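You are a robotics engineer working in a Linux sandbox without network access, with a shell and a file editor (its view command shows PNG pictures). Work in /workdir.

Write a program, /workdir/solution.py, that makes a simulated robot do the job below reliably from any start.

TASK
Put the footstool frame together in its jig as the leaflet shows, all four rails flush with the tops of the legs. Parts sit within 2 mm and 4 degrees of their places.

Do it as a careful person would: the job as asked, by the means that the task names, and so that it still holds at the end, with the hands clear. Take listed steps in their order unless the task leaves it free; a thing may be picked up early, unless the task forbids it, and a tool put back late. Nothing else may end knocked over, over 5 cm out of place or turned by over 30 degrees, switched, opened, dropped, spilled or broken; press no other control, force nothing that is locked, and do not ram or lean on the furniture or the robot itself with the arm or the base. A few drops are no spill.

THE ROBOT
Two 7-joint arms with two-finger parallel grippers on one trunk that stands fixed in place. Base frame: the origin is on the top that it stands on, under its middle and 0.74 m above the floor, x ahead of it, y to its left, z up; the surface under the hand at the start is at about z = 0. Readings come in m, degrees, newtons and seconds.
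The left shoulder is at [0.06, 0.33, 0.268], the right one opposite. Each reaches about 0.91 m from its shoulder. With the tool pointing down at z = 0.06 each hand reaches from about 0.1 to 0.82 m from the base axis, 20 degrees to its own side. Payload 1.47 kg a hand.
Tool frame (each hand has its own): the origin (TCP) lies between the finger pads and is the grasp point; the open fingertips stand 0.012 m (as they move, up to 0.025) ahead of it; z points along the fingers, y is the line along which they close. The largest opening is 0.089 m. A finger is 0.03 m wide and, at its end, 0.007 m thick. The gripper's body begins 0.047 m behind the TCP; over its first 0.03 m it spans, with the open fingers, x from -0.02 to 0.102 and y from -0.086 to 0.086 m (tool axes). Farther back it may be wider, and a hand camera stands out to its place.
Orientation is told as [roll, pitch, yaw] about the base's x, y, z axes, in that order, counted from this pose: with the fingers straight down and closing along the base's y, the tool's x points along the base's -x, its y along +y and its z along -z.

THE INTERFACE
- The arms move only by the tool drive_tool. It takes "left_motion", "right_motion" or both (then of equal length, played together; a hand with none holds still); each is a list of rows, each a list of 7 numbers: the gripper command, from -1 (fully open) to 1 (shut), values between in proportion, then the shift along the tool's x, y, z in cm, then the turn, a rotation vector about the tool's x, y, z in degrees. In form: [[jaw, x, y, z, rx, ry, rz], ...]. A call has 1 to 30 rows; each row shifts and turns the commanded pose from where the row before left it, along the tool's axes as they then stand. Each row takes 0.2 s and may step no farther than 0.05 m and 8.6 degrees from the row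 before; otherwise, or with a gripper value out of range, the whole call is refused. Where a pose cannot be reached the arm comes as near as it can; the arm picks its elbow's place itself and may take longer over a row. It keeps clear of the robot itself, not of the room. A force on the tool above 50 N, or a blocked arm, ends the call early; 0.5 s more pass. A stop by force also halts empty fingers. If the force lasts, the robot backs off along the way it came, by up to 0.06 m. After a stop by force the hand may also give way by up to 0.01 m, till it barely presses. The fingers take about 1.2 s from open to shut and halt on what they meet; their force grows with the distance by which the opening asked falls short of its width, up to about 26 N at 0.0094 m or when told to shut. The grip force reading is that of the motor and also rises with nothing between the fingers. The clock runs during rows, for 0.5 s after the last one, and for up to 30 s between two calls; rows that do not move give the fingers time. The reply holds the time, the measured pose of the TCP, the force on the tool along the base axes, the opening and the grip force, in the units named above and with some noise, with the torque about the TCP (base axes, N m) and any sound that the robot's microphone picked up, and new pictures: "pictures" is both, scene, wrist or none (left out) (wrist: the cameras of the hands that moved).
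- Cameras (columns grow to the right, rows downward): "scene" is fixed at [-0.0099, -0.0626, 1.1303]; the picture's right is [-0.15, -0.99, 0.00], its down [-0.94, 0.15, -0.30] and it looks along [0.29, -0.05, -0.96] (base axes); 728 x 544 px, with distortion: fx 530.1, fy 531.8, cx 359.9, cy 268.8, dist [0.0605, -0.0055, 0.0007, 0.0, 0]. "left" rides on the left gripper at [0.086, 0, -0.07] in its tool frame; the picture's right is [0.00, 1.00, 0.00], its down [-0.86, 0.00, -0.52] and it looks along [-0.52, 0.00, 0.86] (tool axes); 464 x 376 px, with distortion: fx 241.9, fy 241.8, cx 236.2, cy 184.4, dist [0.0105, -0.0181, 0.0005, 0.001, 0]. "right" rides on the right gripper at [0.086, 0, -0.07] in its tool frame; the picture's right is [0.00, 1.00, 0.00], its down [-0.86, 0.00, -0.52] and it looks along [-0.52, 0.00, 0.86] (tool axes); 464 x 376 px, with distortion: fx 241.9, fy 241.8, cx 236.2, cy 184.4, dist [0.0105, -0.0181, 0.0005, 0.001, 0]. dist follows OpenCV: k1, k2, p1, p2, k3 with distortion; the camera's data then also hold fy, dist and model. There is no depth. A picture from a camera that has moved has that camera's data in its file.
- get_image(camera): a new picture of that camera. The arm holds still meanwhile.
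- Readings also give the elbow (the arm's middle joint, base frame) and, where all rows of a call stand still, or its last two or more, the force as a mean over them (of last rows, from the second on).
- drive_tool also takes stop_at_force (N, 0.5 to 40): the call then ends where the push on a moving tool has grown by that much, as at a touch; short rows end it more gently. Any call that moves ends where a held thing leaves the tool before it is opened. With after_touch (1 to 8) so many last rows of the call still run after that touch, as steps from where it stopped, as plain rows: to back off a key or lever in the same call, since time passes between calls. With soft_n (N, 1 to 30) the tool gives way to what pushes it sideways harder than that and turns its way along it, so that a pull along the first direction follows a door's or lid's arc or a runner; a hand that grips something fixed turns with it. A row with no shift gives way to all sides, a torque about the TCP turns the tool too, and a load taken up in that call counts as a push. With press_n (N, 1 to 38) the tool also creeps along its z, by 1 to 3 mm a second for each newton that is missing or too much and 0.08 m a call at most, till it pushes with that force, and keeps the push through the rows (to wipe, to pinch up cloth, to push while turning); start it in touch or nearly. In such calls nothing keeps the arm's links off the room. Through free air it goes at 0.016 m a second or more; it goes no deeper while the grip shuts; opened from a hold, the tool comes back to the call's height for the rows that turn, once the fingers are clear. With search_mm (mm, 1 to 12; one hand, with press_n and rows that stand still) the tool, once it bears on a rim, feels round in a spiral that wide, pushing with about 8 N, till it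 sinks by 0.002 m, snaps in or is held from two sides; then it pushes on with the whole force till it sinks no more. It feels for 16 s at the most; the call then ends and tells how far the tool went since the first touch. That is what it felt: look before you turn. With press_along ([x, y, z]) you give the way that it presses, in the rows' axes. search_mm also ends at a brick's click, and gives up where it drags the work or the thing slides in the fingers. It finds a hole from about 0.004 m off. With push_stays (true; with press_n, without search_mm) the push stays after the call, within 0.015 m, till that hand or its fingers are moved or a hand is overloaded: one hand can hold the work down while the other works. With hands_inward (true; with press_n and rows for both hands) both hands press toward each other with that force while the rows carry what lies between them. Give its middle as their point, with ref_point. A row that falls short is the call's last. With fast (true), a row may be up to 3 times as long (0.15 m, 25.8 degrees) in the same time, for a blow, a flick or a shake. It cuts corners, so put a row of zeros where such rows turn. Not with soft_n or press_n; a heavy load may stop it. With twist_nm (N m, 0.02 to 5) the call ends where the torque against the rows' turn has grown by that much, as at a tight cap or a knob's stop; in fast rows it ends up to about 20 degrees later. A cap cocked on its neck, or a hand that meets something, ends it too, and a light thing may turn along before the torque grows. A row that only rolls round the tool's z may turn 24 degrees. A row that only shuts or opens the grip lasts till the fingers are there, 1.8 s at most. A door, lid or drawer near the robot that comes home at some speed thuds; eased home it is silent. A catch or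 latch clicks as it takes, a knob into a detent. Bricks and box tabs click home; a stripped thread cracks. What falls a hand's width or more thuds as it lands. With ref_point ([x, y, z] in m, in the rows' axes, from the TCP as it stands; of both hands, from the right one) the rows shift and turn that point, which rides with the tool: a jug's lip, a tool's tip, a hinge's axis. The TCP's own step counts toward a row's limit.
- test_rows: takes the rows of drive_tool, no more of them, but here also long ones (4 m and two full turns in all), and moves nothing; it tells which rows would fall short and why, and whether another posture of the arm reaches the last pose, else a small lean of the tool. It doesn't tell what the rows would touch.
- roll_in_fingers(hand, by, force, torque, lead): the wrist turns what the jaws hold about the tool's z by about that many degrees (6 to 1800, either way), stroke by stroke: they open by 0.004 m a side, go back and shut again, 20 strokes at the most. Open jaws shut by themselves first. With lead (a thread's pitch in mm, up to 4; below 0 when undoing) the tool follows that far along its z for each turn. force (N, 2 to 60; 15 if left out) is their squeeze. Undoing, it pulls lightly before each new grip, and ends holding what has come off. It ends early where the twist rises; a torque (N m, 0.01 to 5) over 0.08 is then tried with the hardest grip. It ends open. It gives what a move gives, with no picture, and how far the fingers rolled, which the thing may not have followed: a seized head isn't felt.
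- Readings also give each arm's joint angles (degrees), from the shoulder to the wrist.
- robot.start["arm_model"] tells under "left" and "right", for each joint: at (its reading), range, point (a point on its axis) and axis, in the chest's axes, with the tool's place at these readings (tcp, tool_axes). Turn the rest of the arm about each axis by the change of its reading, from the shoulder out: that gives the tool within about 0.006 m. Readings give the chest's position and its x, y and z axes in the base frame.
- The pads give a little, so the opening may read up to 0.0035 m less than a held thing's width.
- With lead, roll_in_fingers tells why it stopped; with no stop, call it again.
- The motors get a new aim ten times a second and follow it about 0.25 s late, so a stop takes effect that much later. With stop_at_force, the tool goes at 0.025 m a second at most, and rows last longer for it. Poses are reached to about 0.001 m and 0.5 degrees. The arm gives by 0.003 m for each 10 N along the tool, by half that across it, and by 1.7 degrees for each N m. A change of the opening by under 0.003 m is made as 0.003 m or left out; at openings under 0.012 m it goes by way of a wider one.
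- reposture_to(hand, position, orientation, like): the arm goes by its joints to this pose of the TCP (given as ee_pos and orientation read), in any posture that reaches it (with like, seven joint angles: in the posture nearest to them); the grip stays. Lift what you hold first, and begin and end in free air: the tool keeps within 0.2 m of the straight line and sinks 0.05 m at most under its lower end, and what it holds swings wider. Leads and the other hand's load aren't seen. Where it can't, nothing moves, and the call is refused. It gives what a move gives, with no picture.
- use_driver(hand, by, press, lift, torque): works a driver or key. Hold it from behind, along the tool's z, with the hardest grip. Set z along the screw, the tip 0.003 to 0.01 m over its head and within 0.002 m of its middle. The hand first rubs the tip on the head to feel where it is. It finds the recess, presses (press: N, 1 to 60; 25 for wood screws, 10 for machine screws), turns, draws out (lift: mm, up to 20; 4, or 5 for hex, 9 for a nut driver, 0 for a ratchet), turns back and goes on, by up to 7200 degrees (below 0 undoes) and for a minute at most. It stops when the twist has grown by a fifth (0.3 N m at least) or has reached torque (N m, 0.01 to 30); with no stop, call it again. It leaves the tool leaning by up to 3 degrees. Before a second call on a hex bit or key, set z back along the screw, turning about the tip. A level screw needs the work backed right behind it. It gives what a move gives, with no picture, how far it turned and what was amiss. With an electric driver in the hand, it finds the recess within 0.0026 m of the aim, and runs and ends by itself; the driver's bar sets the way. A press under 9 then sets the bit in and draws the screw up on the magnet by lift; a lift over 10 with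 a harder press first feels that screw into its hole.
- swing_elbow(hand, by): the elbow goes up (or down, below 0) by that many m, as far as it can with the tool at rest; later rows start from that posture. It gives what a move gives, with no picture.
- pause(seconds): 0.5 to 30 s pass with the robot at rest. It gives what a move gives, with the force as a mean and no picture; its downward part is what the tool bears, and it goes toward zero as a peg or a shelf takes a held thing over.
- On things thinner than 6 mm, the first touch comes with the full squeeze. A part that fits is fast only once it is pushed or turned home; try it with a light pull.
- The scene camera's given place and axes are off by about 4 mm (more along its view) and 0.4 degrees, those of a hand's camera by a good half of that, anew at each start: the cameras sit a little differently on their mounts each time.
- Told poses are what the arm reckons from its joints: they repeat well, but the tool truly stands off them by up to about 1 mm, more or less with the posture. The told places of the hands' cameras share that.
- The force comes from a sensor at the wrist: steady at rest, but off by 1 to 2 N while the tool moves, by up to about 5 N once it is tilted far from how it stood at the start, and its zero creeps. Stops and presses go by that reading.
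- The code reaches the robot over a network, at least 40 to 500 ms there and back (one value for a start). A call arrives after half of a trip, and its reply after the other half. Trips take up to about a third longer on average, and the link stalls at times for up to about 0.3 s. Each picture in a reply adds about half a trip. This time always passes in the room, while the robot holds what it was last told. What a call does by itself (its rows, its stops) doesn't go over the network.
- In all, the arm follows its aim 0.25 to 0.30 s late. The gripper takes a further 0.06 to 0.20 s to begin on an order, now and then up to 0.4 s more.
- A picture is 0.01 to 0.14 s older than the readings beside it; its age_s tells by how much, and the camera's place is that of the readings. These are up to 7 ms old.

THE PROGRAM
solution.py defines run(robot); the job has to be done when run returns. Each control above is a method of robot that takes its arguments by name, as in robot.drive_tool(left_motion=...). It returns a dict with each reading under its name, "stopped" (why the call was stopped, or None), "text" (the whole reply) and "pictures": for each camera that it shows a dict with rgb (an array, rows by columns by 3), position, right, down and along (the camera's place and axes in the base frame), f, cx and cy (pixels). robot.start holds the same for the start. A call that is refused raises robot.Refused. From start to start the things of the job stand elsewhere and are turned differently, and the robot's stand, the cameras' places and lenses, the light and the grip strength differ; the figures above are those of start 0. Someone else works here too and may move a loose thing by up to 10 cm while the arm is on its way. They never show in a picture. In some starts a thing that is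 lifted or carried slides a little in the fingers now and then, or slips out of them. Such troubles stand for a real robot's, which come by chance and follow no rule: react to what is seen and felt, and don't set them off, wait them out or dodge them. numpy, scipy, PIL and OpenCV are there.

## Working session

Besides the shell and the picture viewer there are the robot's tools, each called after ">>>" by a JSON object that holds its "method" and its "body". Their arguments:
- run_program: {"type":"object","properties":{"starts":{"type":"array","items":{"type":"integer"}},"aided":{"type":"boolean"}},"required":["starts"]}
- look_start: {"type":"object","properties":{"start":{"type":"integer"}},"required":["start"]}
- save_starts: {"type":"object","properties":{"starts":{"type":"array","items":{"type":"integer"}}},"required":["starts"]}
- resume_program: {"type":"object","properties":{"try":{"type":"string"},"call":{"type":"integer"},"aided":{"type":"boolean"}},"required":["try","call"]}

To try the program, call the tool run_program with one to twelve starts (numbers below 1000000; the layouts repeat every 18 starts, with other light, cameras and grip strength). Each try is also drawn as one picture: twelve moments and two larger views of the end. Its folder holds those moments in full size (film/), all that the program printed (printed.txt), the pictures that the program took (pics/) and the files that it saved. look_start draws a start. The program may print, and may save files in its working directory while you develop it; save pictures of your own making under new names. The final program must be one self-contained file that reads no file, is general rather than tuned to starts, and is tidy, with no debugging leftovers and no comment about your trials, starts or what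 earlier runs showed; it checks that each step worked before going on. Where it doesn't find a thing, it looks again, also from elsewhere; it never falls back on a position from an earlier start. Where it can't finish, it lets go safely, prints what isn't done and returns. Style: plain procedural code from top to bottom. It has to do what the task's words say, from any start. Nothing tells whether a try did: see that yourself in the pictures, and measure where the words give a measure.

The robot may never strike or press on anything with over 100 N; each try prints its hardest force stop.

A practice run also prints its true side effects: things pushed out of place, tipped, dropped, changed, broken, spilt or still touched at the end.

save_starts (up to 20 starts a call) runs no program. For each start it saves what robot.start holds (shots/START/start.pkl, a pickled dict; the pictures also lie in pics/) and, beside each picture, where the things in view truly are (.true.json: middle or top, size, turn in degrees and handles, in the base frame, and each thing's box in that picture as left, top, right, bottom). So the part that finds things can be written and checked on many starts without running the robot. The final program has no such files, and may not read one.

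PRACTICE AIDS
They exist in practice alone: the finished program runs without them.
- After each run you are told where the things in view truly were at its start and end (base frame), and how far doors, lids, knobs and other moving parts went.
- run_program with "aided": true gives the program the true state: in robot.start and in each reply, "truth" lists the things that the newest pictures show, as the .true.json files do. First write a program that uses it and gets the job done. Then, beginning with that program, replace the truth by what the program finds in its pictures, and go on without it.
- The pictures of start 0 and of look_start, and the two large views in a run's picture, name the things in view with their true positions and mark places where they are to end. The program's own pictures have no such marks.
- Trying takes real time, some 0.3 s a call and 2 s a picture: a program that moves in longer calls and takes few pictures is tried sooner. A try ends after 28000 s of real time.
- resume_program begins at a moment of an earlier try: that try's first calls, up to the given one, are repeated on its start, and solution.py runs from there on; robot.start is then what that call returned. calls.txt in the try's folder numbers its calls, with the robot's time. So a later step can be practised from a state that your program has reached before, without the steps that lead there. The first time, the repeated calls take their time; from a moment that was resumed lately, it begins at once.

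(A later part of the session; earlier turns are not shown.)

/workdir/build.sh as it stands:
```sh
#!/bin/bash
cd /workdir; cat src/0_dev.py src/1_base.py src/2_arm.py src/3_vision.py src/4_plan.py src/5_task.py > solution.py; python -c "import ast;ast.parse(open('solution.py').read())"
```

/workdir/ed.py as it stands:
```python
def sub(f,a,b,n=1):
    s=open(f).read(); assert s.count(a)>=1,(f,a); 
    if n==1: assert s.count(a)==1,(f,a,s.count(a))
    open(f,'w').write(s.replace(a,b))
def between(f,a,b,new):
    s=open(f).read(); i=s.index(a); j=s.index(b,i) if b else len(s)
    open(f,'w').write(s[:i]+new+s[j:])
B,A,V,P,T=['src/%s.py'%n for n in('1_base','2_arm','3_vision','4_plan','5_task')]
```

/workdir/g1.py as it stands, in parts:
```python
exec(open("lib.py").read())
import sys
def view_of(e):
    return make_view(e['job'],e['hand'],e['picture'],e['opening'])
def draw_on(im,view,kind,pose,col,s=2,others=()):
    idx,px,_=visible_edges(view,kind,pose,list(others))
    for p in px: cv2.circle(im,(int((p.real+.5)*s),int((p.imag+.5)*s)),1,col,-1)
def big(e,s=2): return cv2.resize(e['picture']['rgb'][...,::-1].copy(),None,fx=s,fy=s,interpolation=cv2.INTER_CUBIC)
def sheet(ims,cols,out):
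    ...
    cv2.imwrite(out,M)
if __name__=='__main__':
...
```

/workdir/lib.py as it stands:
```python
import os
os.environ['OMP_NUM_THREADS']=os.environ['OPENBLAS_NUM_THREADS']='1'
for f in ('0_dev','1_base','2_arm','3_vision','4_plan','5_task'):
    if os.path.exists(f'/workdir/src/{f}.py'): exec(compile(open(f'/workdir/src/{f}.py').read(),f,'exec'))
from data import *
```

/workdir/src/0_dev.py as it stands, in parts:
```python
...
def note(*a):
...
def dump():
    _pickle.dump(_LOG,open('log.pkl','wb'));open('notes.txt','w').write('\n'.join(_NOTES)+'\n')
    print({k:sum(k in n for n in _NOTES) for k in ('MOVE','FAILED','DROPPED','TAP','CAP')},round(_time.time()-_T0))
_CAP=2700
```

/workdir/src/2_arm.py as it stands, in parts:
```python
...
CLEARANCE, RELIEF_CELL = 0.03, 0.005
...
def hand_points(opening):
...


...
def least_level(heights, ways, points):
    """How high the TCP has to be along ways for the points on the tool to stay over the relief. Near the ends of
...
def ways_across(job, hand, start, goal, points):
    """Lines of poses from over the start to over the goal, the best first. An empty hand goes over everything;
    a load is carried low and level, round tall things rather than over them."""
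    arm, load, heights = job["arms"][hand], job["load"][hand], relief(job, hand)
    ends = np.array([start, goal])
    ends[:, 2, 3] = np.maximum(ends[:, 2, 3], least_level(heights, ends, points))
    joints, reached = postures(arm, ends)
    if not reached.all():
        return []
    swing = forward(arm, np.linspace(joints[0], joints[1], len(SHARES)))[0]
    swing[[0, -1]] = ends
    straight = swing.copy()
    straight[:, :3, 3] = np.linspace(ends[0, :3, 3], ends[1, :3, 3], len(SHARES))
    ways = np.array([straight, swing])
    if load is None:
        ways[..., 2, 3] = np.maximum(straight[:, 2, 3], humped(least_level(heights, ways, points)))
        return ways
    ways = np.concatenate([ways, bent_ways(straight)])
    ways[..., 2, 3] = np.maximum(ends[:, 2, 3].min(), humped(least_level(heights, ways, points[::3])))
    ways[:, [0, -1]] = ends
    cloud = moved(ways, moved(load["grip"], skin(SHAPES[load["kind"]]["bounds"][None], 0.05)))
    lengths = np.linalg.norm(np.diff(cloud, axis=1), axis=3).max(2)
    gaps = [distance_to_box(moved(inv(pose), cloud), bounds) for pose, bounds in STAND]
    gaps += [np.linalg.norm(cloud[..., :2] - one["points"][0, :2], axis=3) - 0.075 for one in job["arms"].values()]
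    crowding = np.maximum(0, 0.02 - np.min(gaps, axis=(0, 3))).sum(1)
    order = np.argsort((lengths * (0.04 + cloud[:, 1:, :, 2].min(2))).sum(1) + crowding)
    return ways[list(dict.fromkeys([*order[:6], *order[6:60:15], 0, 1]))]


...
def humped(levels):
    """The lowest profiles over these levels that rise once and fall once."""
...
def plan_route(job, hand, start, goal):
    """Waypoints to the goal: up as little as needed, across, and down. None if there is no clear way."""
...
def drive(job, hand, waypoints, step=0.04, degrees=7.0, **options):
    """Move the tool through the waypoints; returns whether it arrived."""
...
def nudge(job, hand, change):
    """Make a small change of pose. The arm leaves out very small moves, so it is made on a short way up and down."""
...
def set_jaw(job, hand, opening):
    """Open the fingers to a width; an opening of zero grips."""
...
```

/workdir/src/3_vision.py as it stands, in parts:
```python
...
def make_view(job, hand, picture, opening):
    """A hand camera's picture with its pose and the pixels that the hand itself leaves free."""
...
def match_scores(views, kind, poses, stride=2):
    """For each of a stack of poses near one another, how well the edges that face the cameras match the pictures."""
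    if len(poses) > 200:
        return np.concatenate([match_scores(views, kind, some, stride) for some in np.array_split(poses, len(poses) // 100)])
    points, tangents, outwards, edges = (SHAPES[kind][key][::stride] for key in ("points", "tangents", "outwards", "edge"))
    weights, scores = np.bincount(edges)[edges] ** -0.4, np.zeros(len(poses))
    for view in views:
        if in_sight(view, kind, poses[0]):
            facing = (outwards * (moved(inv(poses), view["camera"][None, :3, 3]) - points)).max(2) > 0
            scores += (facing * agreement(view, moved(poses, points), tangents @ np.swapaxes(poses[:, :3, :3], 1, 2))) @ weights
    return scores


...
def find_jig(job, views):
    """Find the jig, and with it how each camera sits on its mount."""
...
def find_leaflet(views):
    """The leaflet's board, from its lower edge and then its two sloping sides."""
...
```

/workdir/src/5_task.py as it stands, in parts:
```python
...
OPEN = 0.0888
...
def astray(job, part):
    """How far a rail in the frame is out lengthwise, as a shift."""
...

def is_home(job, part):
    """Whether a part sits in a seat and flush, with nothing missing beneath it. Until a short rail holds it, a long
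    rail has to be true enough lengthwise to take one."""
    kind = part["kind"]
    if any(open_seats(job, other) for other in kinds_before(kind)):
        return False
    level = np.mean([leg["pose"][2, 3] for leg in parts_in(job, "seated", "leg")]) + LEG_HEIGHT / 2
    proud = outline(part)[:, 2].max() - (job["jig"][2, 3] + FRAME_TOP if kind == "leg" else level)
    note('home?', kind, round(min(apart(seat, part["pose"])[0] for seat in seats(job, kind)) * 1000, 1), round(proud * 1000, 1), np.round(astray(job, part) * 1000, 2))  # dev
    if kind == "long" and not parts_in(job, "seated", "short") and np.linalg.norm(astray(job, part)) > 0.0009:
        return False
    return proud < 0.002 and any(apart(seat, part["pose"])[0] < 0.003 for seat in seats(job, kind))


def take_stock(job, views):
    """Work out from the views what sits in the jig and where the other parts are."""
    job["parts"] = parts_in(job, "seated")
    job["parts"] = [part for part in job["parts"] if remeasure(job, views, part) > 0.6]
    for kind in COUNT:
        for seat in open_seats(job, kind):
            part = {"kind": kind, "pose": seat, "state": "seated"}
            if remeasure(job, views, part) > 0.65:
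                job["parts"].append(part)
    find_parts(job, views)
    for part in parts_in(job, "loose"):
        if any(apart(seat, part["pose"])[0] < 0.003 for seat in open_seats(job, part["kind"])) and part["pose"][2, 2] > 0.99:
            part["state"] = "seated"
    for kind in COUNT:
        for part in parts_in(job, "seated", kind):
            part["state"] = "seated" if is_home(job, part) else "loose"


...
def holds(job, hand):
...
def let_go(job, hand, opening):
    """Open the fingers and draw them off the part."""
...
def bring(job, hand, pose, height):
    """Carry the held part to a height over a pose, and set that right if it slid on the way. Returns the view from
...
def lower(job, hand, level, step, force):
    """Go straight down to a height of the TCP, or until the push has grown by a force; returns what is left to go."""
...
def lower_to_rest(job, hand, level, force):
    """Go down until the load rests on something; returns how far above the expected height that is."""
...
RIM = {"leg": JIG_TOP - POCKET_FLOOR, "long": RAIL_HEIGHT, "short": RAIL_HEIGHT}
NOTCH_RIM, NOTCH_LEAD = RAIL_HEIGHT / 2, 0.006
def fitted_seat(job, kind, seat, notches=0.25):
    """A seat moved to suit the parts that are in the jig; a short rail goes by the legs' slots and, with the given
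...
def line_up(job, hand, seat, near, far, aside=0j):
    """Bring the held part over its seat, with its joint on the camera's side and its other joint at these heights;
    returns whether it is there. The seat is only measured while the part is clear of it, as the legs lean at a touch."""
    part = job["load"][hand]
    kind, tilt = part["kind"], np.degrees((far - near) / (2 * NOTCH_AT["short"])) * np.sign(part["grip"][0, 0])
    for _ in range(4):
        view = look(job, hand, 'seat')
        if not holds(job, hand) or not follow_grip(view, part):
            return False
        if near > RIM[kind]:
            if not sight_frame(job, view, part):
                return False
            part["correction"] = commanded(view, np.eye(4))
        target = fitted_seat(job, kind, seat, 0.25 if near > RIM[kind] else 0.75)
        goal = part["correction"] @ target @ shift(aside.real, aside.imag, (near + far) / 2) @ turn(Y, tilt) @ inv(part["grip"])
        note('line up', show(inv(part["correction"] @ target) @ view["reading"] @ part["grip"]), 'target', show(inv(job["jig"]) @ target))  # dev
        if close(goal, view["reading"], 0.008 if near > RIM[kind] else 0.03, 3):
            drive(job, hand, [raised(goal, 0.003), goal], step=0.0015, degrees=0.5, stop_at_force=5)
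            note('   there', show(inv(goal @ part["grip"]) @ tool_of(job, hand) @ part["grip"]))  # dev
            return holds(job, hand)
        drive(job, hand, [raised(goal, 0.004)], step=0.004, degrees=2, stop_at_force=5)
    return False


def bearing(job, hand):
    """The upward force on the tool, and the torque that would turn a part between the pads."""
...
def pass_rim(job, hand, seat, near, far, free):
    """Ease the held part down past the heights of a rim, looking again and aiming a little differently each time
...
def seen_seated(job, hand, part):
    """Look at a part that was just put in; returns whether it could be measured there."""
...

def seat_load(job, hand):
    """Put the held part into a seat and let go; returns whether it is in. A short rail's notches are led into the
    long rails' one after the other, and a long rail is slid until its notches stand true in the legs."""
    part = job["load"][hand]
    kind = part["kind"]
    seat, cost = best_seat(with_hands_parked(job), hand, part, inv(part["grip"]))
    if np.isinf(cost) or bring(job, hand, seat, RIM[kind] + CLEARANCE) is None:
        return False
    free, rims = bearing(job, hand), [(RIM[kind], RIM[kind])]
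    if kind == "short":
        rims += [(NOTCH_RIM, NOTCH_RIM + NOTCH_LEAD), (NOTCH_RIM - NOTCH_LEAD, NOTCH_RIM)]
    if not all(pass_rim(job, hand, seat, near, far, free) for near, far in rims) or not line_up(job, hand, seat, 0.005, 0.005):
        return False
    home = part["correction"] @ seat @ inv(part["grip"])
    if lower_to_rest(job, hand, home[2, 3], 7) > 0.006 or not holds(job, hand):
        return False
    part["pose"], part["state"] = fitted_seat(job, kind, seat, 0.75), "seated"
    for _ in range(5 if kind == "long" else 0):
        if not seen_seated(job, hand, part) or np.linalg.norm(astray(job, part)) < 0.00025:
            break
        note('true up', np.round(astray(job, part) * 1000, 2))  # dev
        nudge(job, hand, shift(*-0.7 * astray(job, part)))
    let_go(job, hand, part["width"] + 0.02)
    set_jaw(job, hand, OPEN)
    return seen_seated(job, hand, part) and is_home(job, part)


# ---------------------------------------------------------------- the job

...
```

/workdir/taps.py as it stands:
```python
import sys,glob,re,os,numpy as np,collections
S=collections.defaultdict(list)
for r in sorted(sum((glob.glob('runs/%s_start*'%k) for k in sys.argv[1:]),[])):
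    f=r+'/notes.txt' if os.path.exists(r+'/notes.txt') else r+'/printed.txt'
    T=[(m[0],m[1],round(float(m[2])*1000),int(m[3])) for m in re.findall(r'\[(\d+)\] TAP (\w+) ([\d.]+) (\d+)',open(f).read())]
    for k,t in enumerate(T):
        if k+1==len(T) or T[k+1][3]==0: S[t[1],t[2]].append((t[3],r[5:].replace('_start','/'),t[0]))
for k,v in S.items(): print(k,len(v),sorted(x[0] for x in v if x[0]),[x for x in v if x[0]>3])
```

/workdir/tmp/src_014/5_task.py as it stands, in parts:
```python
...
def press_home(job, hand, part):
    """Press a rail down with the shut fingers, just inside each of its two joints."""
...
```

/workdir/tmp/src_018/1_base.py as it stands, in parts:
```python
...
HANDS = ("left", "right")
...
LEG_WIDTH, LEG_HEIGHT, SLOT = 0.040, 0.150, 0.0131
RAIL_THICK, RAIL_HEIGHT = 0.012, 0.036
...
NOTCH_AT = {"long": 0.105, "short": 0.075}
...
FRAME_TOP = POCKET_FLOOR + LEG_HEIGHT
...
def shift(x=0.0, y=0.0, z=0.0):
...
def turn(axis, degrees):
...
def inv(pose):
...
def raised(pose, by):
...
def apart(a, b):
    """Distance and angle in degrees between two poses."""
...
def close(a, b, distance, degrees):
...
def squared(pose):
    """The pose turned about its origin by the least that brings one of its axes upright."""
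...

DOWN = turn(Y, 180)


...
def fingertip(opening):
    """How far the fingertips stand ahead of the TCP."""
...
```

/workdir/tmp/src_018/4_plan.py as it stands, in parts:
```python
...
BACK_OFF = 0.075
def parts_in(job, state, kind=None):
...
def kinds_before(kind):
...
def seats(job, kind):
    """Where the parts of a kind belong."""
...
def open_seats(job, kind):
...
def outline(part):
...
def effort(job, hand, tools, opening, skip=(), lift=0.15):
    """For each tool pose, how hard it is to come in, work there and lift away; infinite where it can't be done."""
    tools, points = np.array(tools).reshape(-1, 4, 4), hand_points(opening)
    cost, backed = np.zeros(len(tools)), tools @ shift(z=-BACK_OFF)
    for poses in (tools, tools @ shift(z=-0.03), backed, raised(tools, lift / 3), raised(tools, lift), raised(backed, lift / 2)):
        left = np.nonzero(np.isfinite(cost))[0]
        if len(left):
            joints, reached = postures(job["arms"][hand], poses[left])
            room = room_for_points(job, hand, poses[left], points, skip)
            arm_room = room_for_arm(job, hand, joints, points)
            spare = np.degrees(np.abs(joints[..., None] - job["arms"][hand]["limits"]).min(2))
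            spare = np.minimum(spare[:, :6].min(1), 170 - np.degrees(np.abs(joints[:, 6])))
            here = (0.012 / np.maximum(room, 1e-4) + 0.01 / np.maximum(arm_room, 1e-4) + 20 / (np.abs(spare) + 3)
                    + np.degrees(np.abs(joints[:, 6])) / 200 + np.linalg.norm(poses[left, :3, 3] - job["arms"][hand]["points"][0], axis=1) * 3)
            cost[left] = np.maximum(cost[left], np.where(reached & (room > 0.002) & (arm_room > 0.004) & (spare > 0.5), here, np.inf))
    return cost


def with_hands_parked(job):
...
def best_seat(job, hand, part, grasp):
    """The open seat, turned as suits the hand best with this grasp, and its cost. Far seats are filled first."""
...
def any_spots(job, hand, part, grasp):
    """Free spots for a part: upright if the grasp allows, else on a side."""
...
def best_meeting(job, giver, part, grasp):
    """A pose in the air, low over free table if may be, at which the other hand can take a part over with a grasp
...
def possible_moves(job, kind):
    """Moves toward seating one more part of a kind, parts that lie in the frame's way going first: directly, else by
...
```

```bash
cd /workdir; python - <<'E'
from ed import *
sub(T,'''        if close(goal, view["reading"], 0.008 if near > RIM[kind] else 0.03, 3):
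''','''        if near <= RIM[kind] and np.linalg.norm((goal - view["reading"])[:2, 3]) > 0.004:
            return False
        if near <= RIM[kind] or close(goal, view["reading"], 0.008, 3):
''')
sub(T,'''    returns whether it is there. The seat is only measured while the part is clear of it, as the legs lean at a touch."""''',
'''    returns whether it is there. The seat is only measured while the part is clear of it, as the legs lean at a touch,
    and a part that is in the slots is never moved far aside."""''')
between(T,'def seat_load(job, hand):','# ---------------------------------------------------------------- the job','''def press_home(job, hand, part, seat):
    """Press a rail down beside both of its joints with the shut fingers."""
    grasp, reach = inv(part["grip"]), NOTCH_AT[part["kind"]] - 0.042
    over = squared(part["correction"] @ seat @ grasp)
    set_jaw(job, hand, 0.003)
    for along in (-reach, reach):
        over[:3, 3] = (part["correction"] @ seat @ shift(along, 0, RAIL_HEIGHT / 2 + fingertip(0.003)))[:3, 3]
        if drive(job, hand, [raised(over, 0.04)], step=0.01, stop_at_force=5):
            lower(job, hand, over[2, 3] - 0.005, 0.002, 12)
            drive(job, hand, [raised(over, 0.04)], step=0.01)
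    drive(job, hand, [part["correction"] @ seat @ grasp @ shift(z=-BACK_OFF)], step=0.02)
    set_jaw(job, hand, OPEN)


def seat_load(job, hand):
    """Put the held part into a seat and let go; returns whether it is in. A short rail's notches are led into the
    long rails' one after the other, and a long rail is slid until its notches stand true in the legs. A rail that is
    past the rims is not pulled out again, which could lift the frame; if it sticks, it is pressed home."""
    part = job["load"][hand]
    kind = part["kind"]
    seat, cost = best_seat(with_hands_parked(job), hand, part, inv(part["grip"]))
    if np.isinf(cost) or bring(job, hand, seat, RIM[kind] + CLEARANCE) is None:
        return False
    free, rims = bearing(job, hand), [(RIM[kind], RIM[kind])]
    if kind == "short":
        rims += [(NOTCH_RIM, NOTCH_RIM + NOTCH_LEAD), (NOTCH_RIM - NOTCH_LEAD, NOTCH_RIM)]
    if not all(pass_rim(job, hand, seat, near, far, free) for near, far in rims):
        return False
    line_up(job, hand, seat, 0.005, 0.005)
    stuck = lower_to_rest(job, hand, (part["correction"] @ seat @ inv(part["grip"]))[2, 3], 7) > 0.006
    if stuck and kind == "leg":
        return False
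    part["pose"], part["state"] = fitted_seat(job, kind, seat, 0.75), "seated"
    for _ in range(5 if kind == "long" and not stuck and holds(job, hand) else 0):
        if not seen_seated(job, hand, part) or np.linalg.norm(astray(job, part)) < 0.00025:
            break
        note('true up', np.round(astray(job, part) * 1000, 2))  # dev
        nudge(job, hand, shift(*-0.7 * astray(job, part)))
    let_go(job, hand, part["width"] + 0.02)
    set_jaw(job, hand, OPEN)
    if kind != "leg" and not (seen_seated(job, hand, part) and is_flush(job, part)):
        note('PRESS')  # dev
        press_home(job, hand, part, seat)
    return seen_seated(job, hand, part) and is_home(job, part)


''')
between(T,'def is_home(job, part):','def take_stock','''def is_flush(job, part):
    """Whether a leg stands on the floor of its pocket, or a rail no higher than the legs."""
    level = np.mean([leg["pose"][2, 3] for leg in parts_in(job, "seated", "leg")]) + LEG_HEIGHT / 2
    proud = outline(part)[:, 2].max() - (job["jig"][2, 3] + FRAME_TOP if part["kind"] == "leg" else level)
    note('proud', part["kind"], round(proud * 1000, 1))  # dev
    return proud < 0.0017


def is_home(job, part):
    """Whether a part sits in a seat and flush, with nothing missing beneath it. Until a short rail holds it, a long
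    rail has to be true enough lengthwise to take one."""
    kind = part["kind"]
    if any(open_seats(job, other) for other in kinds_before(kind)):
        return False
    note('home?', kind, round(min(apart(seat, part["pose"])[0] for seat in seats(job, kind)) * 1000, 1), np.round(astray(job, part) * 1000, 2))  # dev
    if kind == "long" and not parts_in(job, "seated", "short") and np.linalg.norm(astray(job, part)) > 0.0009:
        return False
    return is_flush(job, part) and any(apart(seat, part["pose"])[0] < 0.003 for seat in seats(job, kind))


''')
E
grep -h "home?" runs/019*/notes.txt | awk '{print $3,$5}' | sort | uniq -c | sort -k2,2 -k3,3n | awk '{printf "%s:%s×%s ",$2,$3,$1}'; echo;  grep -h "home?" runs/019*/notes.txt | awk '{print $3,$4}' | sort | uniq -c | sort -k2,2 -k3,3n | awk '{printf "%s:%s×%s ",$2,$3,$1}'
```

```text
leg:-0.2×8 leg:-0.1×17 leg:0.0×7 leg:-0.0×10 leg:0.1×18 leg:0.2×13 leg:0.3×13 leg:0.4×12 leg:0.5×14 leg:0.6×7 leg:0.7×1 leg:0.8×2 leg:1.0×1 long:-0.3×1 long:-0.1×3 long:-0.0×2 long:0.1×4 long:0.2×5 long:0.3×6 long:0.4×6 long:0.5×3 long:0.6×3 long:0.7×5 long:0.8×2 long:0.9×3 long:1.0×2 long:1.1×3 long:1.2×1 short:-0.4×1 short:-0.2×2 short:-0.1×2 short:0.0×1 short:-0.0×2 short:0.1×3 short:0.2×5 short:0.3×4 short:0.4×4 short:0.5×4 short:0.6×3 short:0.7×2 short:0.8×1 short:0.9×1 short:1.0×1 short:1.1×2 
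leg:0.1×4 leg:0.2×14 leg:0.3×19 leg:0.4×27 leg:0.5×24 leg:0.6×14 leg:0.7×10 leg:0.8×3 leg:0.9×6 leg:1.0×2 long:0.1×2 long:0.2×1 long:0.3×2 long:0.4×2 long:0.5×5 long:0.6×3 long:0.7×5 long:0.8×8 long:0.9×5 long:1.0×3 long:1.1×2 long:1.2×3 long:1.3×3 long:1.4×4 long:1.5×1 short:0.1×2 short:0.2×2 short:0.4×2 short:0.5×6 short:0.6×2 short:0.7×5 short:0.8×4 short:0.9×6 short:1.0×2 short:1.1×4 short:1.2×1 short:1.3×2 
```

```bash
cd /workdir; python - <<'E'
from ed import *
sub(T,'return proud < 0.0017','return proud < 0.002')
sub(B,'''DOWN = turn(Y, 180)
''','''def in_batches(function, stack, size):
    """The function's results for a long stack, worked out a few at a time to spare memory."""
    return np.concatenate([function(stack[first:first + size]) for first in range(0, len(stack), size)])


DOWN = turn(Y, 180)
''')
sub(V,'''    if len(poses) > 200:
        return np.concatenate([match_scores(views, kind, some, stride) for some in np.array_split(poses, len(poses) // 100)])
''','''    if len(poses) > 150:
        return in_batches(lambda some: match_scores(views, kind, some, stride), poses, 150)
''')
sub(P,'''    tools, points = np.array(tools).reshape(-1, 4, 4), hand_points(opening)
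''','''    tools, points = np.array(tools).reshape(-1, 4, 4), hand_points(opening)
    if len(tools) > 300:
        return in_batches(lambda some: effort(job, hand, some, opening, skip, lift), tools, 300)
''')
sub(A,'''    ways[..., 2, 3] = np.maximum(ends[:, 2, 3].min(), humped(least_level(heights, ways, points[::3])))
''','''    levels = in_batches(lambda some: least_level(heights, some, points[::3]), ways, 20)
    ways[..., 2, 3] = np.maximum(ends[:, 2, 3].min(), humped(levels))
''')
E
cat > m1.py <<'E'
from g1 import *
import tracemalloc,time
tracemalloc.start()
def peak(name,t0):
    print(name,round(tracemalloc.get_traced_memory()[1]/1e6),'MB',round(time.time()-t0,1),'s');tracemalloc.reset_peak()
L=log('runs/019_start17');peak('log',time.time())
tours=[e for e in L if e['tag']=='tour'][:12]
e=next(e for e in L if e['tag']=='above');job=dict(e['job'],reading=e['reading'])
t0=time.time();views=[make_view(job,x['hand'],x['picture'],x['opening']) for x in tours];peak('views',t0)
j=dict(job,jig=None,parts=[],leaflet=None,camera_error=dict.fromkeys(HANDS,np.eye(4)));views=[make_view(j,x['hand'],x['picture'],x['opening']) for x in tours]
t0=time.time();find_jig(j,views);peak('jig',t0)
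t0=time.time();j['leaflet']=find_leaflet(views);peak('leaflet',t0)
t0=time.time();take_stock(j,views);peak('stock',t0)
t0=time.time();m=next(possible_moves(j,'leg'));peak('moves',t0)
for e in [e for e in L if e['tag']=='gripped'][-2:]:
    job=dict(e['job'],reading=e['reading']);h=e['hand'];p=job['load'][h]
    t0=time.time();r=plan_route(job,h,raised(job['aim'][h],0.015),raised(seats(job,'short')[0],0.066)@inv(p['grip']));peak('route',t0)
    t0=time.time();r=best_meeting(with_hands_parked(job),h,p,inv(p['grip']));peak('meet',t0)
    t0=time.time();r=list(itertools.islice(any_spots(with_hands_parked(job),h,p,inv(p['grip'])),8));peak('spots',t0)
E
python m1.py | grep -v "^\[\|remeasure\|found\|^jig (\|^leaflet ("
```

```text
log 67 MB 0.0 s
views 144 MB 0.4 s
jig 213 MB 1.1 s
leaflet 160 MB 2.2 s
stock 180 MB 47.7 s
moves 138 MB 26.8 s
route 198 MB 5.6 s
meet 175 MB 15.1 s
spots 171 MB 2.2 s
route 198 MB 9.0 s
meet 176 MB 23.0 s
spots 170 MB 3.5 s
```

```bash
cd /workdir; sed -i "s/_CAP=2700/_CAP=3300/; s/'DROPPED','TAP'/'DROPPED','PRESS','TAP'/" src/0_dev.py; ./build.sh
```

```text
(no output)
```

>>> {"method": "run_program", "body": {"starts": [200,201,214,219,221,222,223,224,225,226,227,233], "aided": true}}

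```text
start 200: the program ran to its end; ended at 1340 s after 821 calls; force stops 0; side effects: none; picture: runs/020_start200/film.png
truly, at the start (base frame, m): slotted leg middle [0.455, 0.193, 0.075], turned 87.0 degrees; slotted leg middle [0.15, -0.077, 0.075], turned -45.0 degrees; slotted leg middle [0.09, 0.079, 0.075], turned 49.0 degrees; long oak rail middle [0.333, -0.342, 0.018], turned 0.0 degrees; short walnut rail middle [0.363, -0.473, 0.018], turned 7.0 degrees; long oak rail middle [0.338, -0.409, 0.018], turned -4.0 degrees; short walnut rail middle [0.352, -0.644, 0.018], turned 137.0 degrees; footstool leaflet middle [0.632, -0.036, 0.133], turned -91.0 degrees
truly, at the end (base frame, m): slotted leg middle [0.405, -0.045, 0.087], turned 0.0 degrees; slotted leg middle [0.405, -0.255, 0.087], turned -180.0 degrees; slotted leg middle [0.255, -0.255, 0.087], turned -90.0 degrees; slotted leg middle [0.255, -0.045, 0.087], turned -90.0 degrees; long oak rail middle [0.405, -0.15, 0.144], turned 90.0 degrees; short walnut rail middle [0.33, -0.045, 0.144], turned 0.0 degrees; long oak rail middle [0.255, -0.151, 0.144], turned 90.0 degrees; short walnut rail middle [0.331, -0.255, 0.144], turned -180.0 degrees
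The frame is together in its jig.
{'MOVE': 10, 'FAILED': 2, 'DROPPED': 0, 'PRESS': 0, 'TAP': 16, 'CAP': 0} 1670

start 201: the program ran to its end; ended at 891 s after 551 calls; force stops 0; side effects: none; picture: runs/020_start201/film.png
truly, at the start (base frame, m): slotted leg middle [0.282, 0.062, 0.075], turned 32.0 degrees; slotted leg middle [0.405, 0.143, 0.075], turned 174.0 degrees; slotted leg middle [0.277, 0.217, 0.075], turned 91.0 degrees; slotted leg middle [0.107, 0.178, 0.075], turned -56.0 degrees; long oak rail middle [0.351, -0.374, 0.018], turned -5.0 degrees; short walnut rail middle [0.253, -0.451, 0.018], turned -7.0 degrees; long oak rail middle [0.318, -0.318, 0.018], turned -4.0 degrees; short walnut rail middle [0.501, -0.507, 0.018], turned 56.0 degrees; footstool leaflet middle [0.622, -0.135, 0.133], turned -86.0 degrees
truly, at the end (base frame, m): slotted leg middle [0.405, -0.255, 0.087], turned 0.0 degrees; slotted leg middle [0.255, -0.255, 0.087], turned 90.0 degrees; slotted leg middle [0.405, -0.045, 0.087], turned 0.0 degrees; slotted leg middle [0.255, -0.045, 0.087], turned -90.0 degrees; long oak rail middle [0.405, -0.15, 0.144], turned 90.0 degrees; short walnut rail middle [0.33, -0.045, 0.144], turned 0.0 degrees; long oak rail middle [0.255, -0.15, 0.144], turned 90.0 degrees; short walnut rail middle [0.33, -0.255, 0.144], turned 0.0 degrees
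The frame is together in its jig.
{'MOVE': 9, 'FAILED': 0, 'DROPPED': 0, 'PRESS': 0, 'TAP': 15, 'CAP': 0} 1230

start 214: the program ran to its end; ended at 761 s after 520 calls; force stops 0; side effects: none; picture: runs/020_start214/film.png
truly, at the start (base frame, m): slotted leg middle [0.334, 0.276, 0.075], turned 173.0 degrees; slotted leg middle [0.252, 0.365, 0.075], turned 88.0 degrees; slotted leg middle [0.205, 0.298, 0.075], turned -120.0 degrees; slotted leg middle [0.419, 0.281, 0.075], turned 41.0 degrees; long oak rail middle [0.35, -0.14, 0.018], turned -1.0 degrees; short walnut rail middle [0.309, -0.262, 0.018], turned -10.0 degrees; long oak rail middle [0.357, -0.203, 0.018], turned 3.0 degrees; short walnut rail middle [0.431, -0.425, 0.018], turned 161.0 degrees; footstool leaflet middle [0.6, 0.167, 0.133], turned -95.0 degrees
truly, at the end (base frame, m): slotted leg middle [0.255, -0.055, 0.087], turned 90.0 degrees; slotted leg middle [0.405, 0.155, 0.087], turned 90.0 degrees; slotted leg middle [0.255, 0.155, 0.087], turned -180.0 degrees; slotted leg middle [0.405, -0.055, 0.087], turned 90.0 degrees; long oak rail middle [0.405, 0.05, 0.144], turned 90.0 degrees; short walnut rail middle [0.33, 0.155, 0.144], turned 0.0 degrees; long oak rail middle [0.255, 0.05, 0.144], turned 90.0 degrees; short walnut rail middle [0.33, -0.055, 0.144], turned -180.0 degrees
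The frame is together in its jig.
{'MOVE': 8, 'FAILED': 0, 'DROPPED': 0, 'PRESS': 0, 'TAP': 16, 'CAP': 0} 1113

start 219: the program ran to its end; ended at 1161 s after 629 calls; force stops 0; side effects: none; picture: runs/020_start219/film.png
truly, at the start (base frame, m): slotted leg middle [0.282, 0.062, 0.075], turned 32.0 degrees; slotted leg middle [0.405, 0.143, 0.075], turned 174.0 degrees; slotted leg middle [0.277, 0.217, 0.075], turned 91.0 degrees; slotted leg middle [0.106, 0.178, 0.075], turned -56.0 degrees; long oak rail middle [0.351, -0.374, 0.018], turned -5.0 degrees; short walnut rail middle [0.253, -0.451, 0.018], turned -7.0 degrees; long oak rail middle [0.318, -0.318, 0.018], turned -4.0 degrees; short walnut rail middle [0.501, -0.507, 0.018], turned 56.0 degrees; footstool leaflet middle [0.622, -0.135, 0.133], turned -86.0 degrees
truly, at the end (base frame, m): slotted leg middle [0.405, -0.254, 0.087], turned 0.0 degrees; slotted leg middle [0.255, -0.255, 0.087], turned 90.0 degrees; slotted leg middle [0.405, -0.044, 0.087], turned 0.0 degrees; slotted leg middle [0.255, -0.045, 0.087], turned -90.0 degrees; long oak rail middle [0.405, -0.149, 0.144], turned 90.0 degrees; short walnut rail middle [0.33, -0.045, 0.144], turned 0.0 degrees; long oak rail middle [0.255, -0.15, 0.144], turned 90.0 degrees; short walnut rail middle [0.33, -0.254, 0.144], turned 0.0 degrees
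The frame is together in its jig.
{'MOVE': 9, 'FAILED': 1, 'DROPPED': 0, 'PRESS': 0, 'TAP': 15, 'CAP': 0} 1489

start 221: the program ran to its end; ended at 932 s after 636 calls; force stops 0; side effects: none; picture: runs/020_start221/film.png
truly, at the start (base frame, m): slotted leg middle [0.139, -0.029, 0.075], turned 173.0 degrees; slotted leg middle [0.319, 0.142, 0.075], turned 172.0 degrees; slotted leg middle [0.392, 0.214, 0.075], turned -175.0 degrees; slotted leg middle [0.413, 0.074, 0.075], turned -152.0 degrees; long oak rail middle [0.201, -0.217, 0.018], turned 89.0 degrees; short walnut rail middle [0.154, -0.552, 0.018], turned -83.0 degrees; long oak rail middle [0.383, -0.333, 0.018], turned -4.0 degrees; short walnut rail middle [0.372, -0.481, 0.018], turned -65.0 degrees; footstool leaflet middle [0.604, -0.088, 0.133], turned -87.0 degrees
truly, at the end (base frame, m): slotted leg middle [0.255, -0.255, 0.087], turned 90.0 degrees; slotted leg middle [0.255, -0.045, 0.087], turned -180.0 degrees; slotted leg middle [0.405, -0.045, 0.087], turned -180.0 degrees; slotted leg middle [0.405, -0.255, 0.087], turned 180.0 degrees; long oak rail middle [0.255, -0.151, 0.144], turned -90.0 degrees; short walnut rail middle [0.33, -0.255, 0.144], turned 0.0 degrees; long oak rail middle [0.405, -0.15, 0.144], turned 90.0 degrees; short walnut rail middle [0.331, -0.045, 0.144], turned 0.0 degrees
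The frame is together in its jig.
{'MOVE': 17, 'FAILED': 7, 'DROPPED': 0, 'PRESS': 0, 'TAP': 12, 'CAP': 0} 1317

start 222: the program ran to its end; ended at 693 s after 510 calls; force stops 0; side effects: none; picture: runs/020_start222/film.png
truly, at the start (base frame, m): slotted leg middle [0.361, 0.348, 0.075], turned -176.0 degrees; slotted leg middle [0.499, 0.4, 0.075], turned -136.0 degrees; slotted leg middle [0.301, 0.223, 0.075], turned 82.0 degrees; slotted leg middle [0.085, 0.15, 0.075], turned 39.0 degrees; long oak rail middle [0.349, -0.181, 0.018], turned -172.0 degrees; short walnut rail middle [0.227, -0.25, 0.018], turned -3.0 degrees; long oak rail middle [0.336, -0.437, 0.018], turned -6.0 degrees; short walnut rail middle [0.303, -0.328, 0.018], turned 7.0 degrees; footstool leaflet middle [0.614, -0.028, 0.133], turned -93.0 degrees
truly, at the end (base frame, m): slotted leg middle [0.405, 0.155, 0.087], turned -180.0 degrees; slotted leg middle [0.255, 0.155, 0.087], turned 90.0 degrees; slotted leg middle [0.405, -0.055, 0.087], turned 0.0 degrees; slotted leg middle [0.255, -0.055, 0.087], turned 0.0 degrees; long oak rail middle [0.255, 0.049, 0.144], turned -90.0 degrees; short walnut rail middle [0.33, 0.155, 0.144], turned 0.0 degrees; long oak rail middle [0.405, 0.05, 0.144], turned 90.0 degrees; short walnut rail middle [0.331, -0.055, 0.144], turned 0.0 degrees
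The frame is together in its jig.
{'MOVE': 8, 'FAILED': 0, 'DROPPED': 0, 'PRESS': 0, 'TAP': 12, 'CAP': 0} 1047

start 223: the program ran to its end; ended at 856 s after 599 calls; force stops 0; side effects: none; picture: runs/020_start223/film.png
truly, at the start (base frame, m): slotted leg middle [0.124, 0.169, 0.075], turned 92.0 degrees; slotted leg middle [0.262, 0.271, 0.075], turned -152.0 degrees; slotted leg middle [0.403, 0.309, 0.075], turned -122.0 degrees; slotted leg middle [0.24, 0.359, 0.075], turned -150.0 degrees; long oak rail middle [0.277, -0.156, 0.018], turned 178.0 degrees; short walnut rail middle [0.316, -0.263, 0.018], turned 3.0 degrees; long oak rail middle [0.234, -0.211, 0.018], turned -7.0 degrees; short walnut rail middle [0.334, -0.328, 0.018], turned 11.0 degrees; footstool leaflet middle [0.624, -0.006, 0.133], turned -92.0 degrees
truly, at the end (base frame, m): slotted leg middle [0.255, -0.055, 0.087], turned 90.0 degrees; slotted leg middle [0.405, 0.155, 0.087], turned -90.0 degrees; slotted leg middle [0.405, -0.055, 0.087], turned -180.0 degrees; slotted leg middle [0.255, 0.155, 0.087], turned 90.0 degrees; long oak rail middle [0.405, 0.05, 0.144], turned 90.0 degrees; short walnut rail middle [0.331, 0.155, 0.144], turned 0.0 degrees; long oak rail middle [0.255, 0.05, 0.144], turned -90.0 degrees; short walnut rail middle [0.33, -0.055, 0.144], turned 0.0 degrees
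The frame is together in its jig.
{'MOVE': 9, 'FAILED': 1, 'DROPPED': 1, 'PRESS': 0, 'TAP': 14, 'CAP': 0} 1221

start 224: the program ran to its end; ended at 943 s after 557 calls; force stops 0; side effects: none; picture: runs/020_start224/film.png
truly, at the start (base frame, m): slotted leg middle [0.112, 0.142, 0.075], turned -134.0 degrees; slotted leg middle [0.554, 0.216, 0.075], turned -171.0 degrees; slotted leg middle [0.147, 0.214, 0.075], turned -128.0 degrees; slotted leg middle [0.34, 0.188, 0.075], turned 102.0 degrees; long oak rail middle [0.155, -0.051, 0.018], turned 82.0 degrees; short walnut rail middle [0.313, -0.513, 0.018], turned -177.0 degrees; long oak rail middle [0.304, -0.301, 0.018], turned 162.0 degrees; short walnut rail middle [0.164, -0.416, 0.018], turned 12.0 degrees; footstool leaflet middle [0.583, -0.057, 0.133], turned -100.0 degrees
truly, at the end (base frame, m): slotted leg middle [0.405, 0.055, 0.087], turned -180.0 degrees; slotted leg middle [0.255, -0.155, 0.087], turned 90.0 degrees; slotted leg middle [0.255, 0.055, 0.087], turned -180.0 degrees; slotted leg middle [0.405, -0.155, 0.087], turned 0.0 degrees; long oak rail middle [0.255, -0.05, 0.144], turned 90.0 degrees; short walnut rail middle [0.331, 0.055, 0.144], turned -180.0 degrees; long oak rail middle [0.405, -0.05, 0.144], turned -90.0 degrees; short walnut rail middle [0.331, -0.155, 0.144], turned 0.0 degrees
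The frame is together in its jig.
{'MOVE': 9, 'FAILED': 0, 'DROPPED': 0, 'PRESS': 0, 'TAP': 13, 'CAP': 0} 1233

start 225: the program ran to its end; ended at 1061 s after 707 calls; force stops 0; side effects: none; picture: runs/020_start225/film.png
truly, at the start (base frame, m): slotted leg middle [0.292, 0.153, 0.075], turned -100.0 degrees; slotted leg middle [0.181, 0.076, 0.075], turned 113.0 degrees; slotted leg middle [0.356, 0.122, 0.075], turned -96.0 degrees; slotted leg middle [0.427, 0.231, 0.075], turned 79.0 degrees; long oak rail middle [0.362, -0.292, 0.018], turned -1.0 degrees; short walnut rail middle [0.324, -0.401, 0.018], turned -172.0 degrees; long oak rail middle [0.394, -0.343, 0.018], turned 5.0 degrees; short walnut rail middle [0.281, -0.541, 0.018], turned 158.0 degrees; footstool leaflet middle [0.578, -0.018, 0.133], turned -94.0 degrees
truly, at the end (base frame, m): slotted leg middle [0.255, 0.005, 0.087], turned -90.0 degrees; slotted leg middle [0.405, -0.205, 0.087], turned 0.0 degrees; slotted leg middle [0.255, -0.205, 0.087], turned 180.0 degrees; slotted leg middle [0.405, 0.005, 0.087], turned 90.0 degrees; long oak rail middle [0.405, -0.1, 0.144], turned 90.0 degrees; short walnut rail middle [0.33, 0.005, 0.144], turned 180.0 degrees; long oak rail middle [0.255, -0.1, 0.144], turned 90.0 degrees; short walnut rail middle [0.33, -0.205, 0.144], turned -180.0 degrees
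The frame is together in its jig.
{'MOVE': 9, 'FAILED': 1, 'DROPPED': 0, 'PRESS': 0, 'TAP': 15, 'CAP': 0} 1439

start 226: the program ran to its end; ended at 876 s after 644 calls; force stops 0; side effects: none; picture: runs/020_start226/film.png
truly, at the start (base frame, m): slotted leg middle [0.353, 0.473, 0.075], turned 59.0 degrees; slotted leg middle [0.276, 0.384, 0.075], turned 125.0 degrees; slotted leg middle [0.404, 0.404, 0.075], turned -99.0 degrees; slotted leg middle [0.225, 0.228, 0.075], turned -63.0 degrees; long oak rail middle [0.422, -0.185, 0.018], turned -176.0 degrees; short walnut rail middle [0.226, -0.249, 0.018], turned 2.0 degrees; long oak rail middle [0.28, -0.13, 0.018], turned 179.0 degrees; short walnut rail middle [0.319, -0.34, 0.018], turned 152.0 degrees; footstool leaflet middle [0.574, 0.143, 0.133], turned -82.0 degrees
truly, at the end (base frame, m): slotted leg middle [0.405, 0.155, 0.087], turned 0.0 degrees; slotted leg middle [0.255, 0.155, 0.087], turned 0.0 degrees; slotted leg middle [0.405, -0.055, 0.087], turned -90.0 degrees; slotted leg middle [0.255, -0.055, 0.087], turned -90.0 degrees; long oak rail middle [0.405, 0.05, 0.144], turned 90.0 degrees; short walnut rail middle [0.33, 0.155, 0.144], turned 0.0 degrees; long oak rail middle [0.255, 0.05, 0.144], turned -90.0 degrees; short walnut rail middle [0.331, -0.055, 0.144], turned -180.0 degrees
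The frame is together in its jig.
{'MOVE': 9, 'FAILED': 1, 'DROPPED': 1, 'PRESS': 0, 'TAP': 13, 'CAP': 0} 1343

start 227: the program ran to its end; ended at 710 s after 515 calls; force stops 0; side effects: none; picture: runs/020_start227/film.png
truly, at the start (base frame, m): slotted leg middle [0.25, 0.228, 0.075], turned 95.0 degrees; slotted leg middle [0.34, 0.191, 0.075], turned -4.0 degrees; slotted leg middle [0.461, 0.116, 0.075], turned 168.0 degrees; slotted leg middle [0.296, 0.054, 0.075], turned -69.0 degrees; long oak rail middle [0.312, -0.361, 0.018], turned 0.0 degrees; short walnut rail middle [0.351, -0.458, 0.018], turned -2.0 degrees; long oak rail middle [0.316, -0.427, 0.018], turned 0.0 degrees; short walnut rail middle [0.173, -0.603, 0.018], turned 114.0 degrees; footstool leaflet middle [0.599, -0.173, 0.133], turned -93.0 degrees; split spindle middle [0.345, -1.04, 0.075], turned -90.0 degrees; spindle holder middle [0.32, -1.04, 0.015], turned -90.0 degrees
truly, at the end (base frame, m): slotted leg middle [0.255, -0.045, 0.087], turned 90.0 degrees; slotted leg middle [0.405, -0.045, 0.087], turned -90.0 degrees; slotted leg middle [0.255, -0.255, 0.087], turned 90.0 degrees; slotted leg middle [0.405, -0.255, 0.087], turned -90.0 degrees; long oak rail middle [0.405, -0.15, 0.144], turned 90.0 degrees; short walnut rail middle [0.33, -0.045, 0.144], turned 0.0 degrees; long oak rail middle [0.255, -0.151, 0.144], turned 90.0 degrees; short walnut rail middle [0.331, -0.255, 0.144], turned -180.0 degrees
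The frame is together in its jig.
{'MOVE': 8, 'FAILED': 0, 'DROPPED': 0, 'PRESS': 0, 'TAP': 15, 'CAP': 0} 1057

start 233: the program ran to its end; ended at 1137 s after 753 calls; force stops 0; side effects: none; picture: runs/020_start233/film.png
truly, at the start (base frame, m): slotted leg middle [0.303, 0.297, 0.075], turned -154.0 degrees; slotted leg middle [0.266, 0.173, 0.075], turned 143.0 degrees; slotted leg middle [0.21, 0.329, 0.075], turned 169.0 degrees; slotted leg middle [0.455, 0.235, 0.075], turned -52.0 degrees; long oak rail middle [0.103, -0.105, 0.018], turned -84.0 degrees; short walnut rail middle [0.16, -0.425, 0.006], turned -5.0 degrees; long oak rail middle [0.275, -0.297, 0.018], turned -15.0 degrees; short walnut rail middle [0.425, -0.442, 0.018], turned 51.0 degrees; footstool leaflet middle [0.602, -0.04, 0.133], turned -91.0 degrees
truly, at the end (base frame, m): slotted leg middle [0.405, 0.055, 0.087], turned -180.0 degrees; slotted leg middle [0.405, -0.155, 0.087], turned 90.0 degrees; slotted leg middle [0.255, 0.055, 0.087], turned 90.0 degrees; slotted leg middle [0.255, -0.155, 0.087], turned -90.0 degrees; long oak rail middle [0.255, -0.05, 0.144], turned 90.0 degrees; short walnut rail middle [0.33, -0.155, 0.144], turned -180.0 degrees; long oak rail middle [0.405, -0.05, 0.144], turned 90.0 degrees; short walnut rail middle [0.33, 0.055, 0.144], turned 0.0 degrees
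The frame is together in its jig.
{'MOVE': 10, 'FAILED': 2, 'DROPPED': 1, 'PRESS': 0, 'TAP': 15, 'CAP': 0} 1571
```

```bash
cd /workdir; for r in 200 219 221 223 225 226 233; do echo "== $r"; grep -v -E "remeasure|locate|hub|elbow|proud|home\?|found|reposture|lower |line up|there " runs/020_start$r/notes.txt | grep -B4 -A1 FAILED | sed -e 's/ local.*//' | cut -c1-170 | head -$([ $r = 221 ] && echo 22 || echo 14); done; python taps.py 020
```

```text
== 200
[395] grip (0.1 -0.0 -0.1 | 0.01 -0.01 0.01) 0.8
[398] not arrived left [0.0053 0.281 ] stopped in row 4 (left hand): the force on the tool changed by as much as was asked; the commanded pose now lies on the row's line,
[400] not arrived left [0.0066 0.3272] stopped in row 3 (left hand): the force on the tool changed by as much as was asked; the commanded pose now lies on the row's line,
[401] not arrived left [0.0132 0.1279] stopped in row 4 (left hand): the force on the tool changed by as much as was asked; the commanded pose now lies on the row's line,
[401] FAILED
[405] grip (0.1 -0.0 -0.1 | 0.04 -0.18 0.00) 0.77
--
[766] true up [-0.   -0.44 -0.  ]
[771] true up [-0.   -0.25 -0.  ]
[775] true up [-0.   -0.48 -0.  ]
[779] true up [-0.   -0.48 -0.  ]
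[793] FAILED
[891] MOVE right long (404.5 -148.9 144.9 | -0.04 -0.01 89.89) (40.0 -0.0 12.9 | 180.00 0.00 -0.00) 6.8 0.032 []
== 219
[603] true up [-0.   -0.53 -0.  ]
[608] true up [0.  0.4 0. ]
[613] true up [-0.   -0.58 -0.  ]
[618] true up [-0.  -0.3 -0. ]
[634] FAILED
[748] MOVE right long (231.4 -550.4 18.0 | 0.01 -0.01 179.80) (-40.0 0.0 12.9 | 180.00 0.00 180.00) 9.4 0.032 []
== 221
[146] not arrived right [0.0046 0.1853] stopped in row 8 (right hand): the force on the tool changed by as much as was asked; the commanded pose now lies on the row's lin
[152] recheck long (0.6 0.3 0.0 | -0.00 0.01 -0.29) 0.95 104
[152] MOVE right long (200.6 -215.5 17.9 | -0.00 -0.01 -91.13) (117.0 -0.0 16.2 | 180.00 -45.00 -0.00) 11.4 0.032 ['spot']
[164] out of reach right right hand would fall short: row 1 (row 1: the arm would meet the robot's body; short by 0.017 m and 0.0 degrees; no clear posture reaches the la
[164] FAILED
[164] MOVE right long (200.6 -215.5 17.9 | -0.00 -0.01 -91.13) (117.0 0.0 16.2 | 180.00 -45.00 180.00) 12.2 0.032 ['spot']
[184] out of reach right right hand would fall short: row 1 (row 1: the arm would meet the robot's body; short by 0.016 m and 0.0 degrees; no clear posture reaches the la
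[184] FAILED
[184] MOVE right long (200.6 -215.5 17.9 | -0.00 -0.01 -91.13) (117.0 -0.0 37.7 | 180.00 45.00 -0.00) 12.7 0.032 ['spot']
[200] out of reach right right hand would fall short: row 1 (row 1: the arm would meet the robot's body; short by 0.008 m and 0.0 degrees; no clear posture reaches the la
[200] FAILED
[200] MOVE right long (200.6 -215.5 17.9 | -0.00 -0.01 -91.13) (117.0 -0.0 37.7 | 180.00 -45.00 -0.00) 13.2 0.032 ['spot']
[212] out of reach right right hand would fall short: row 1 (row 1: the arm would meet the robot's body; short by 0.008 m and 0.0 degrees; no clear posture reaches the la
[212] FAILED
[212] MOVE right long (200.6 -215.5 17.9 | -0.00 -0.01 -91.13) (117.0 0.0 37.7 | 180.00 -45.00 180.00) 13.4 0.032 ['spot']
[229] out of reach right right hand would fall short: row 1 (row 1: the arm would meet the robot's body; short by 0.006 m and 0.0 degrees; no clear posture reaches the la
[229] FAILED
[229] MOVE right long (200.6 -215.5 17.9 | -0.00 -0.01 -91.13) (117.0 -0.0 16.2 | 180.00 -45.00 -0.00) 15.4 0.032 ['spot']
[248] out of reach right right hand would fall short: row 1 (row 1: the arm would meet the robot's body; short by 0.017 m and 0.0 degrees; no clear posture reaches the la
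[248] FAILED
[248] MOVE right long (200.6 -215.5 17.9 | -0.00 -0.01 -91.13) (117.0 0.0 16.2 | 180.00 -45.00 180.00) 16.2 0.032 ['spot']
[265] out of reach right right hand would fall short: row 1 (row 1: the arm would meet the robot's body; short by 0.017 m and 0.0 degrees; no clear posture reaches the la
== 223
[490] recheck short (0.5 -0.7 0.1 | 0.00 -0.01 -0.07) 0.88 102
[496] recheck short (-0.8 0.2 -0.0 | -0.00 -0.00 -0.03) 0.7 82
[499] gripped 0.0121 28.2 (-27.4 0.8 11.8 | 179.75 0.13 179.88) 0.86 [-0.4 -0.2  0.1]
[504] not arrived left [0.3315 1.5685] stopped in row 9 (left hand): the held thing left the tool; the commanded pose is now the measured one
[504] FAILED
[504] DROPPED left short (345.0 -156.5 112.2 | 179.70 -0.10 1.50)
== 225
[446] TAP long 0.036 0 0.7 [ 0.5  -0.02]
[447] grip (-0.1 0.0 0.6 | 0.00 0.38 -0.00) 0.88
[456] not arrived right [0.0032 0.4212] stopped in row 10 (right hand): the force on the tool changed by as much as was asked; the commanded pose now lies on the row's li
[457] true up [-0.   -0.63 -0.  ]
[472] FAILED
[561] MOVE right long (255.9 -101.3 144.4 | -0.06 -0.05 -90.08) (-40.0 0.0 12.9 | 180.00 0.00 180.00) 5.0 0.032 []
== 226
[352] recheck long (0.0 0.1 0.0 | -0.00 0.01 -0.01) 0.95 130
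[359] recheck long (0.0 -0.1 -0.2 | 0.00 0.01 -0.03) 0.92 80
[362] gripped 0.012 27.8 (-39.7 0.1 12.8 | 179.96 0.13 0.09) 1.0 [ 1.5 -0.1  0.7]
[367] not arrived right [ 0.2882 66.5322] stopped in row 7 (right hand): the held thing left the tool; the commanded pose is now the measured one
[367] FAILED
[367] DROPPED right long (376.0 -208.6 96.8 | -179.90 0.00 19.70)
== 233
[134] recheck leg (-0.3 0.5 0.0 | 0.00 -0.02 0.11) 0.83 130
[140] recheck leg (-0.8 -0.2 0.4 | 0.02 -0.10 0.17) 0.78 152
[143] gripped 0.04 28.0 (0.4 0.5 49.2 | -179.85 0.15 -0.12) 0.74 [0.1 0.  0.6]
[152] grip (0.9 -0.2 34.9 | 0.00 -0.78 -0.01) 0.41
[152] FAILED
[158] grip (3.2 -0.2 33.8 | 0.01 -3.31 -0.02) 0.56
--
[807] recheck short (-0.6 -0.2 0.1 | -0.00 -0.10 -0.02) 0.9 131
[814] recheck short (-1.0 -0.2 0.3 | 0.01 0.07 -0.07) 0.74 126
[817] gripped 0.036 27.8 (-38.0 -0.0 51.9 | -89.67 30.05 0.49) 0.67 [0.2 0.7 0.4]
[822] not arrived right [7.450000e-02 1.144929e+02] stopped in row 13 (right hand): the held thing left the tool; the commanded pose is now the measured one
[822] FAILED
[822] DROPPED right short (256.0 -533.2 63.9 | 173.10 31.80 -31.80)
('leg', 14) 49 [1, 1, 1, 1, 1, 1, 2, 3] []
('long', 36) 26 [] []
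('short', 36) 24 [] []
('short', 18) 24 [1, 1, 2, 3] []
('short', 12) 24 [1, 1, 1, 1, 1, 1] []
```

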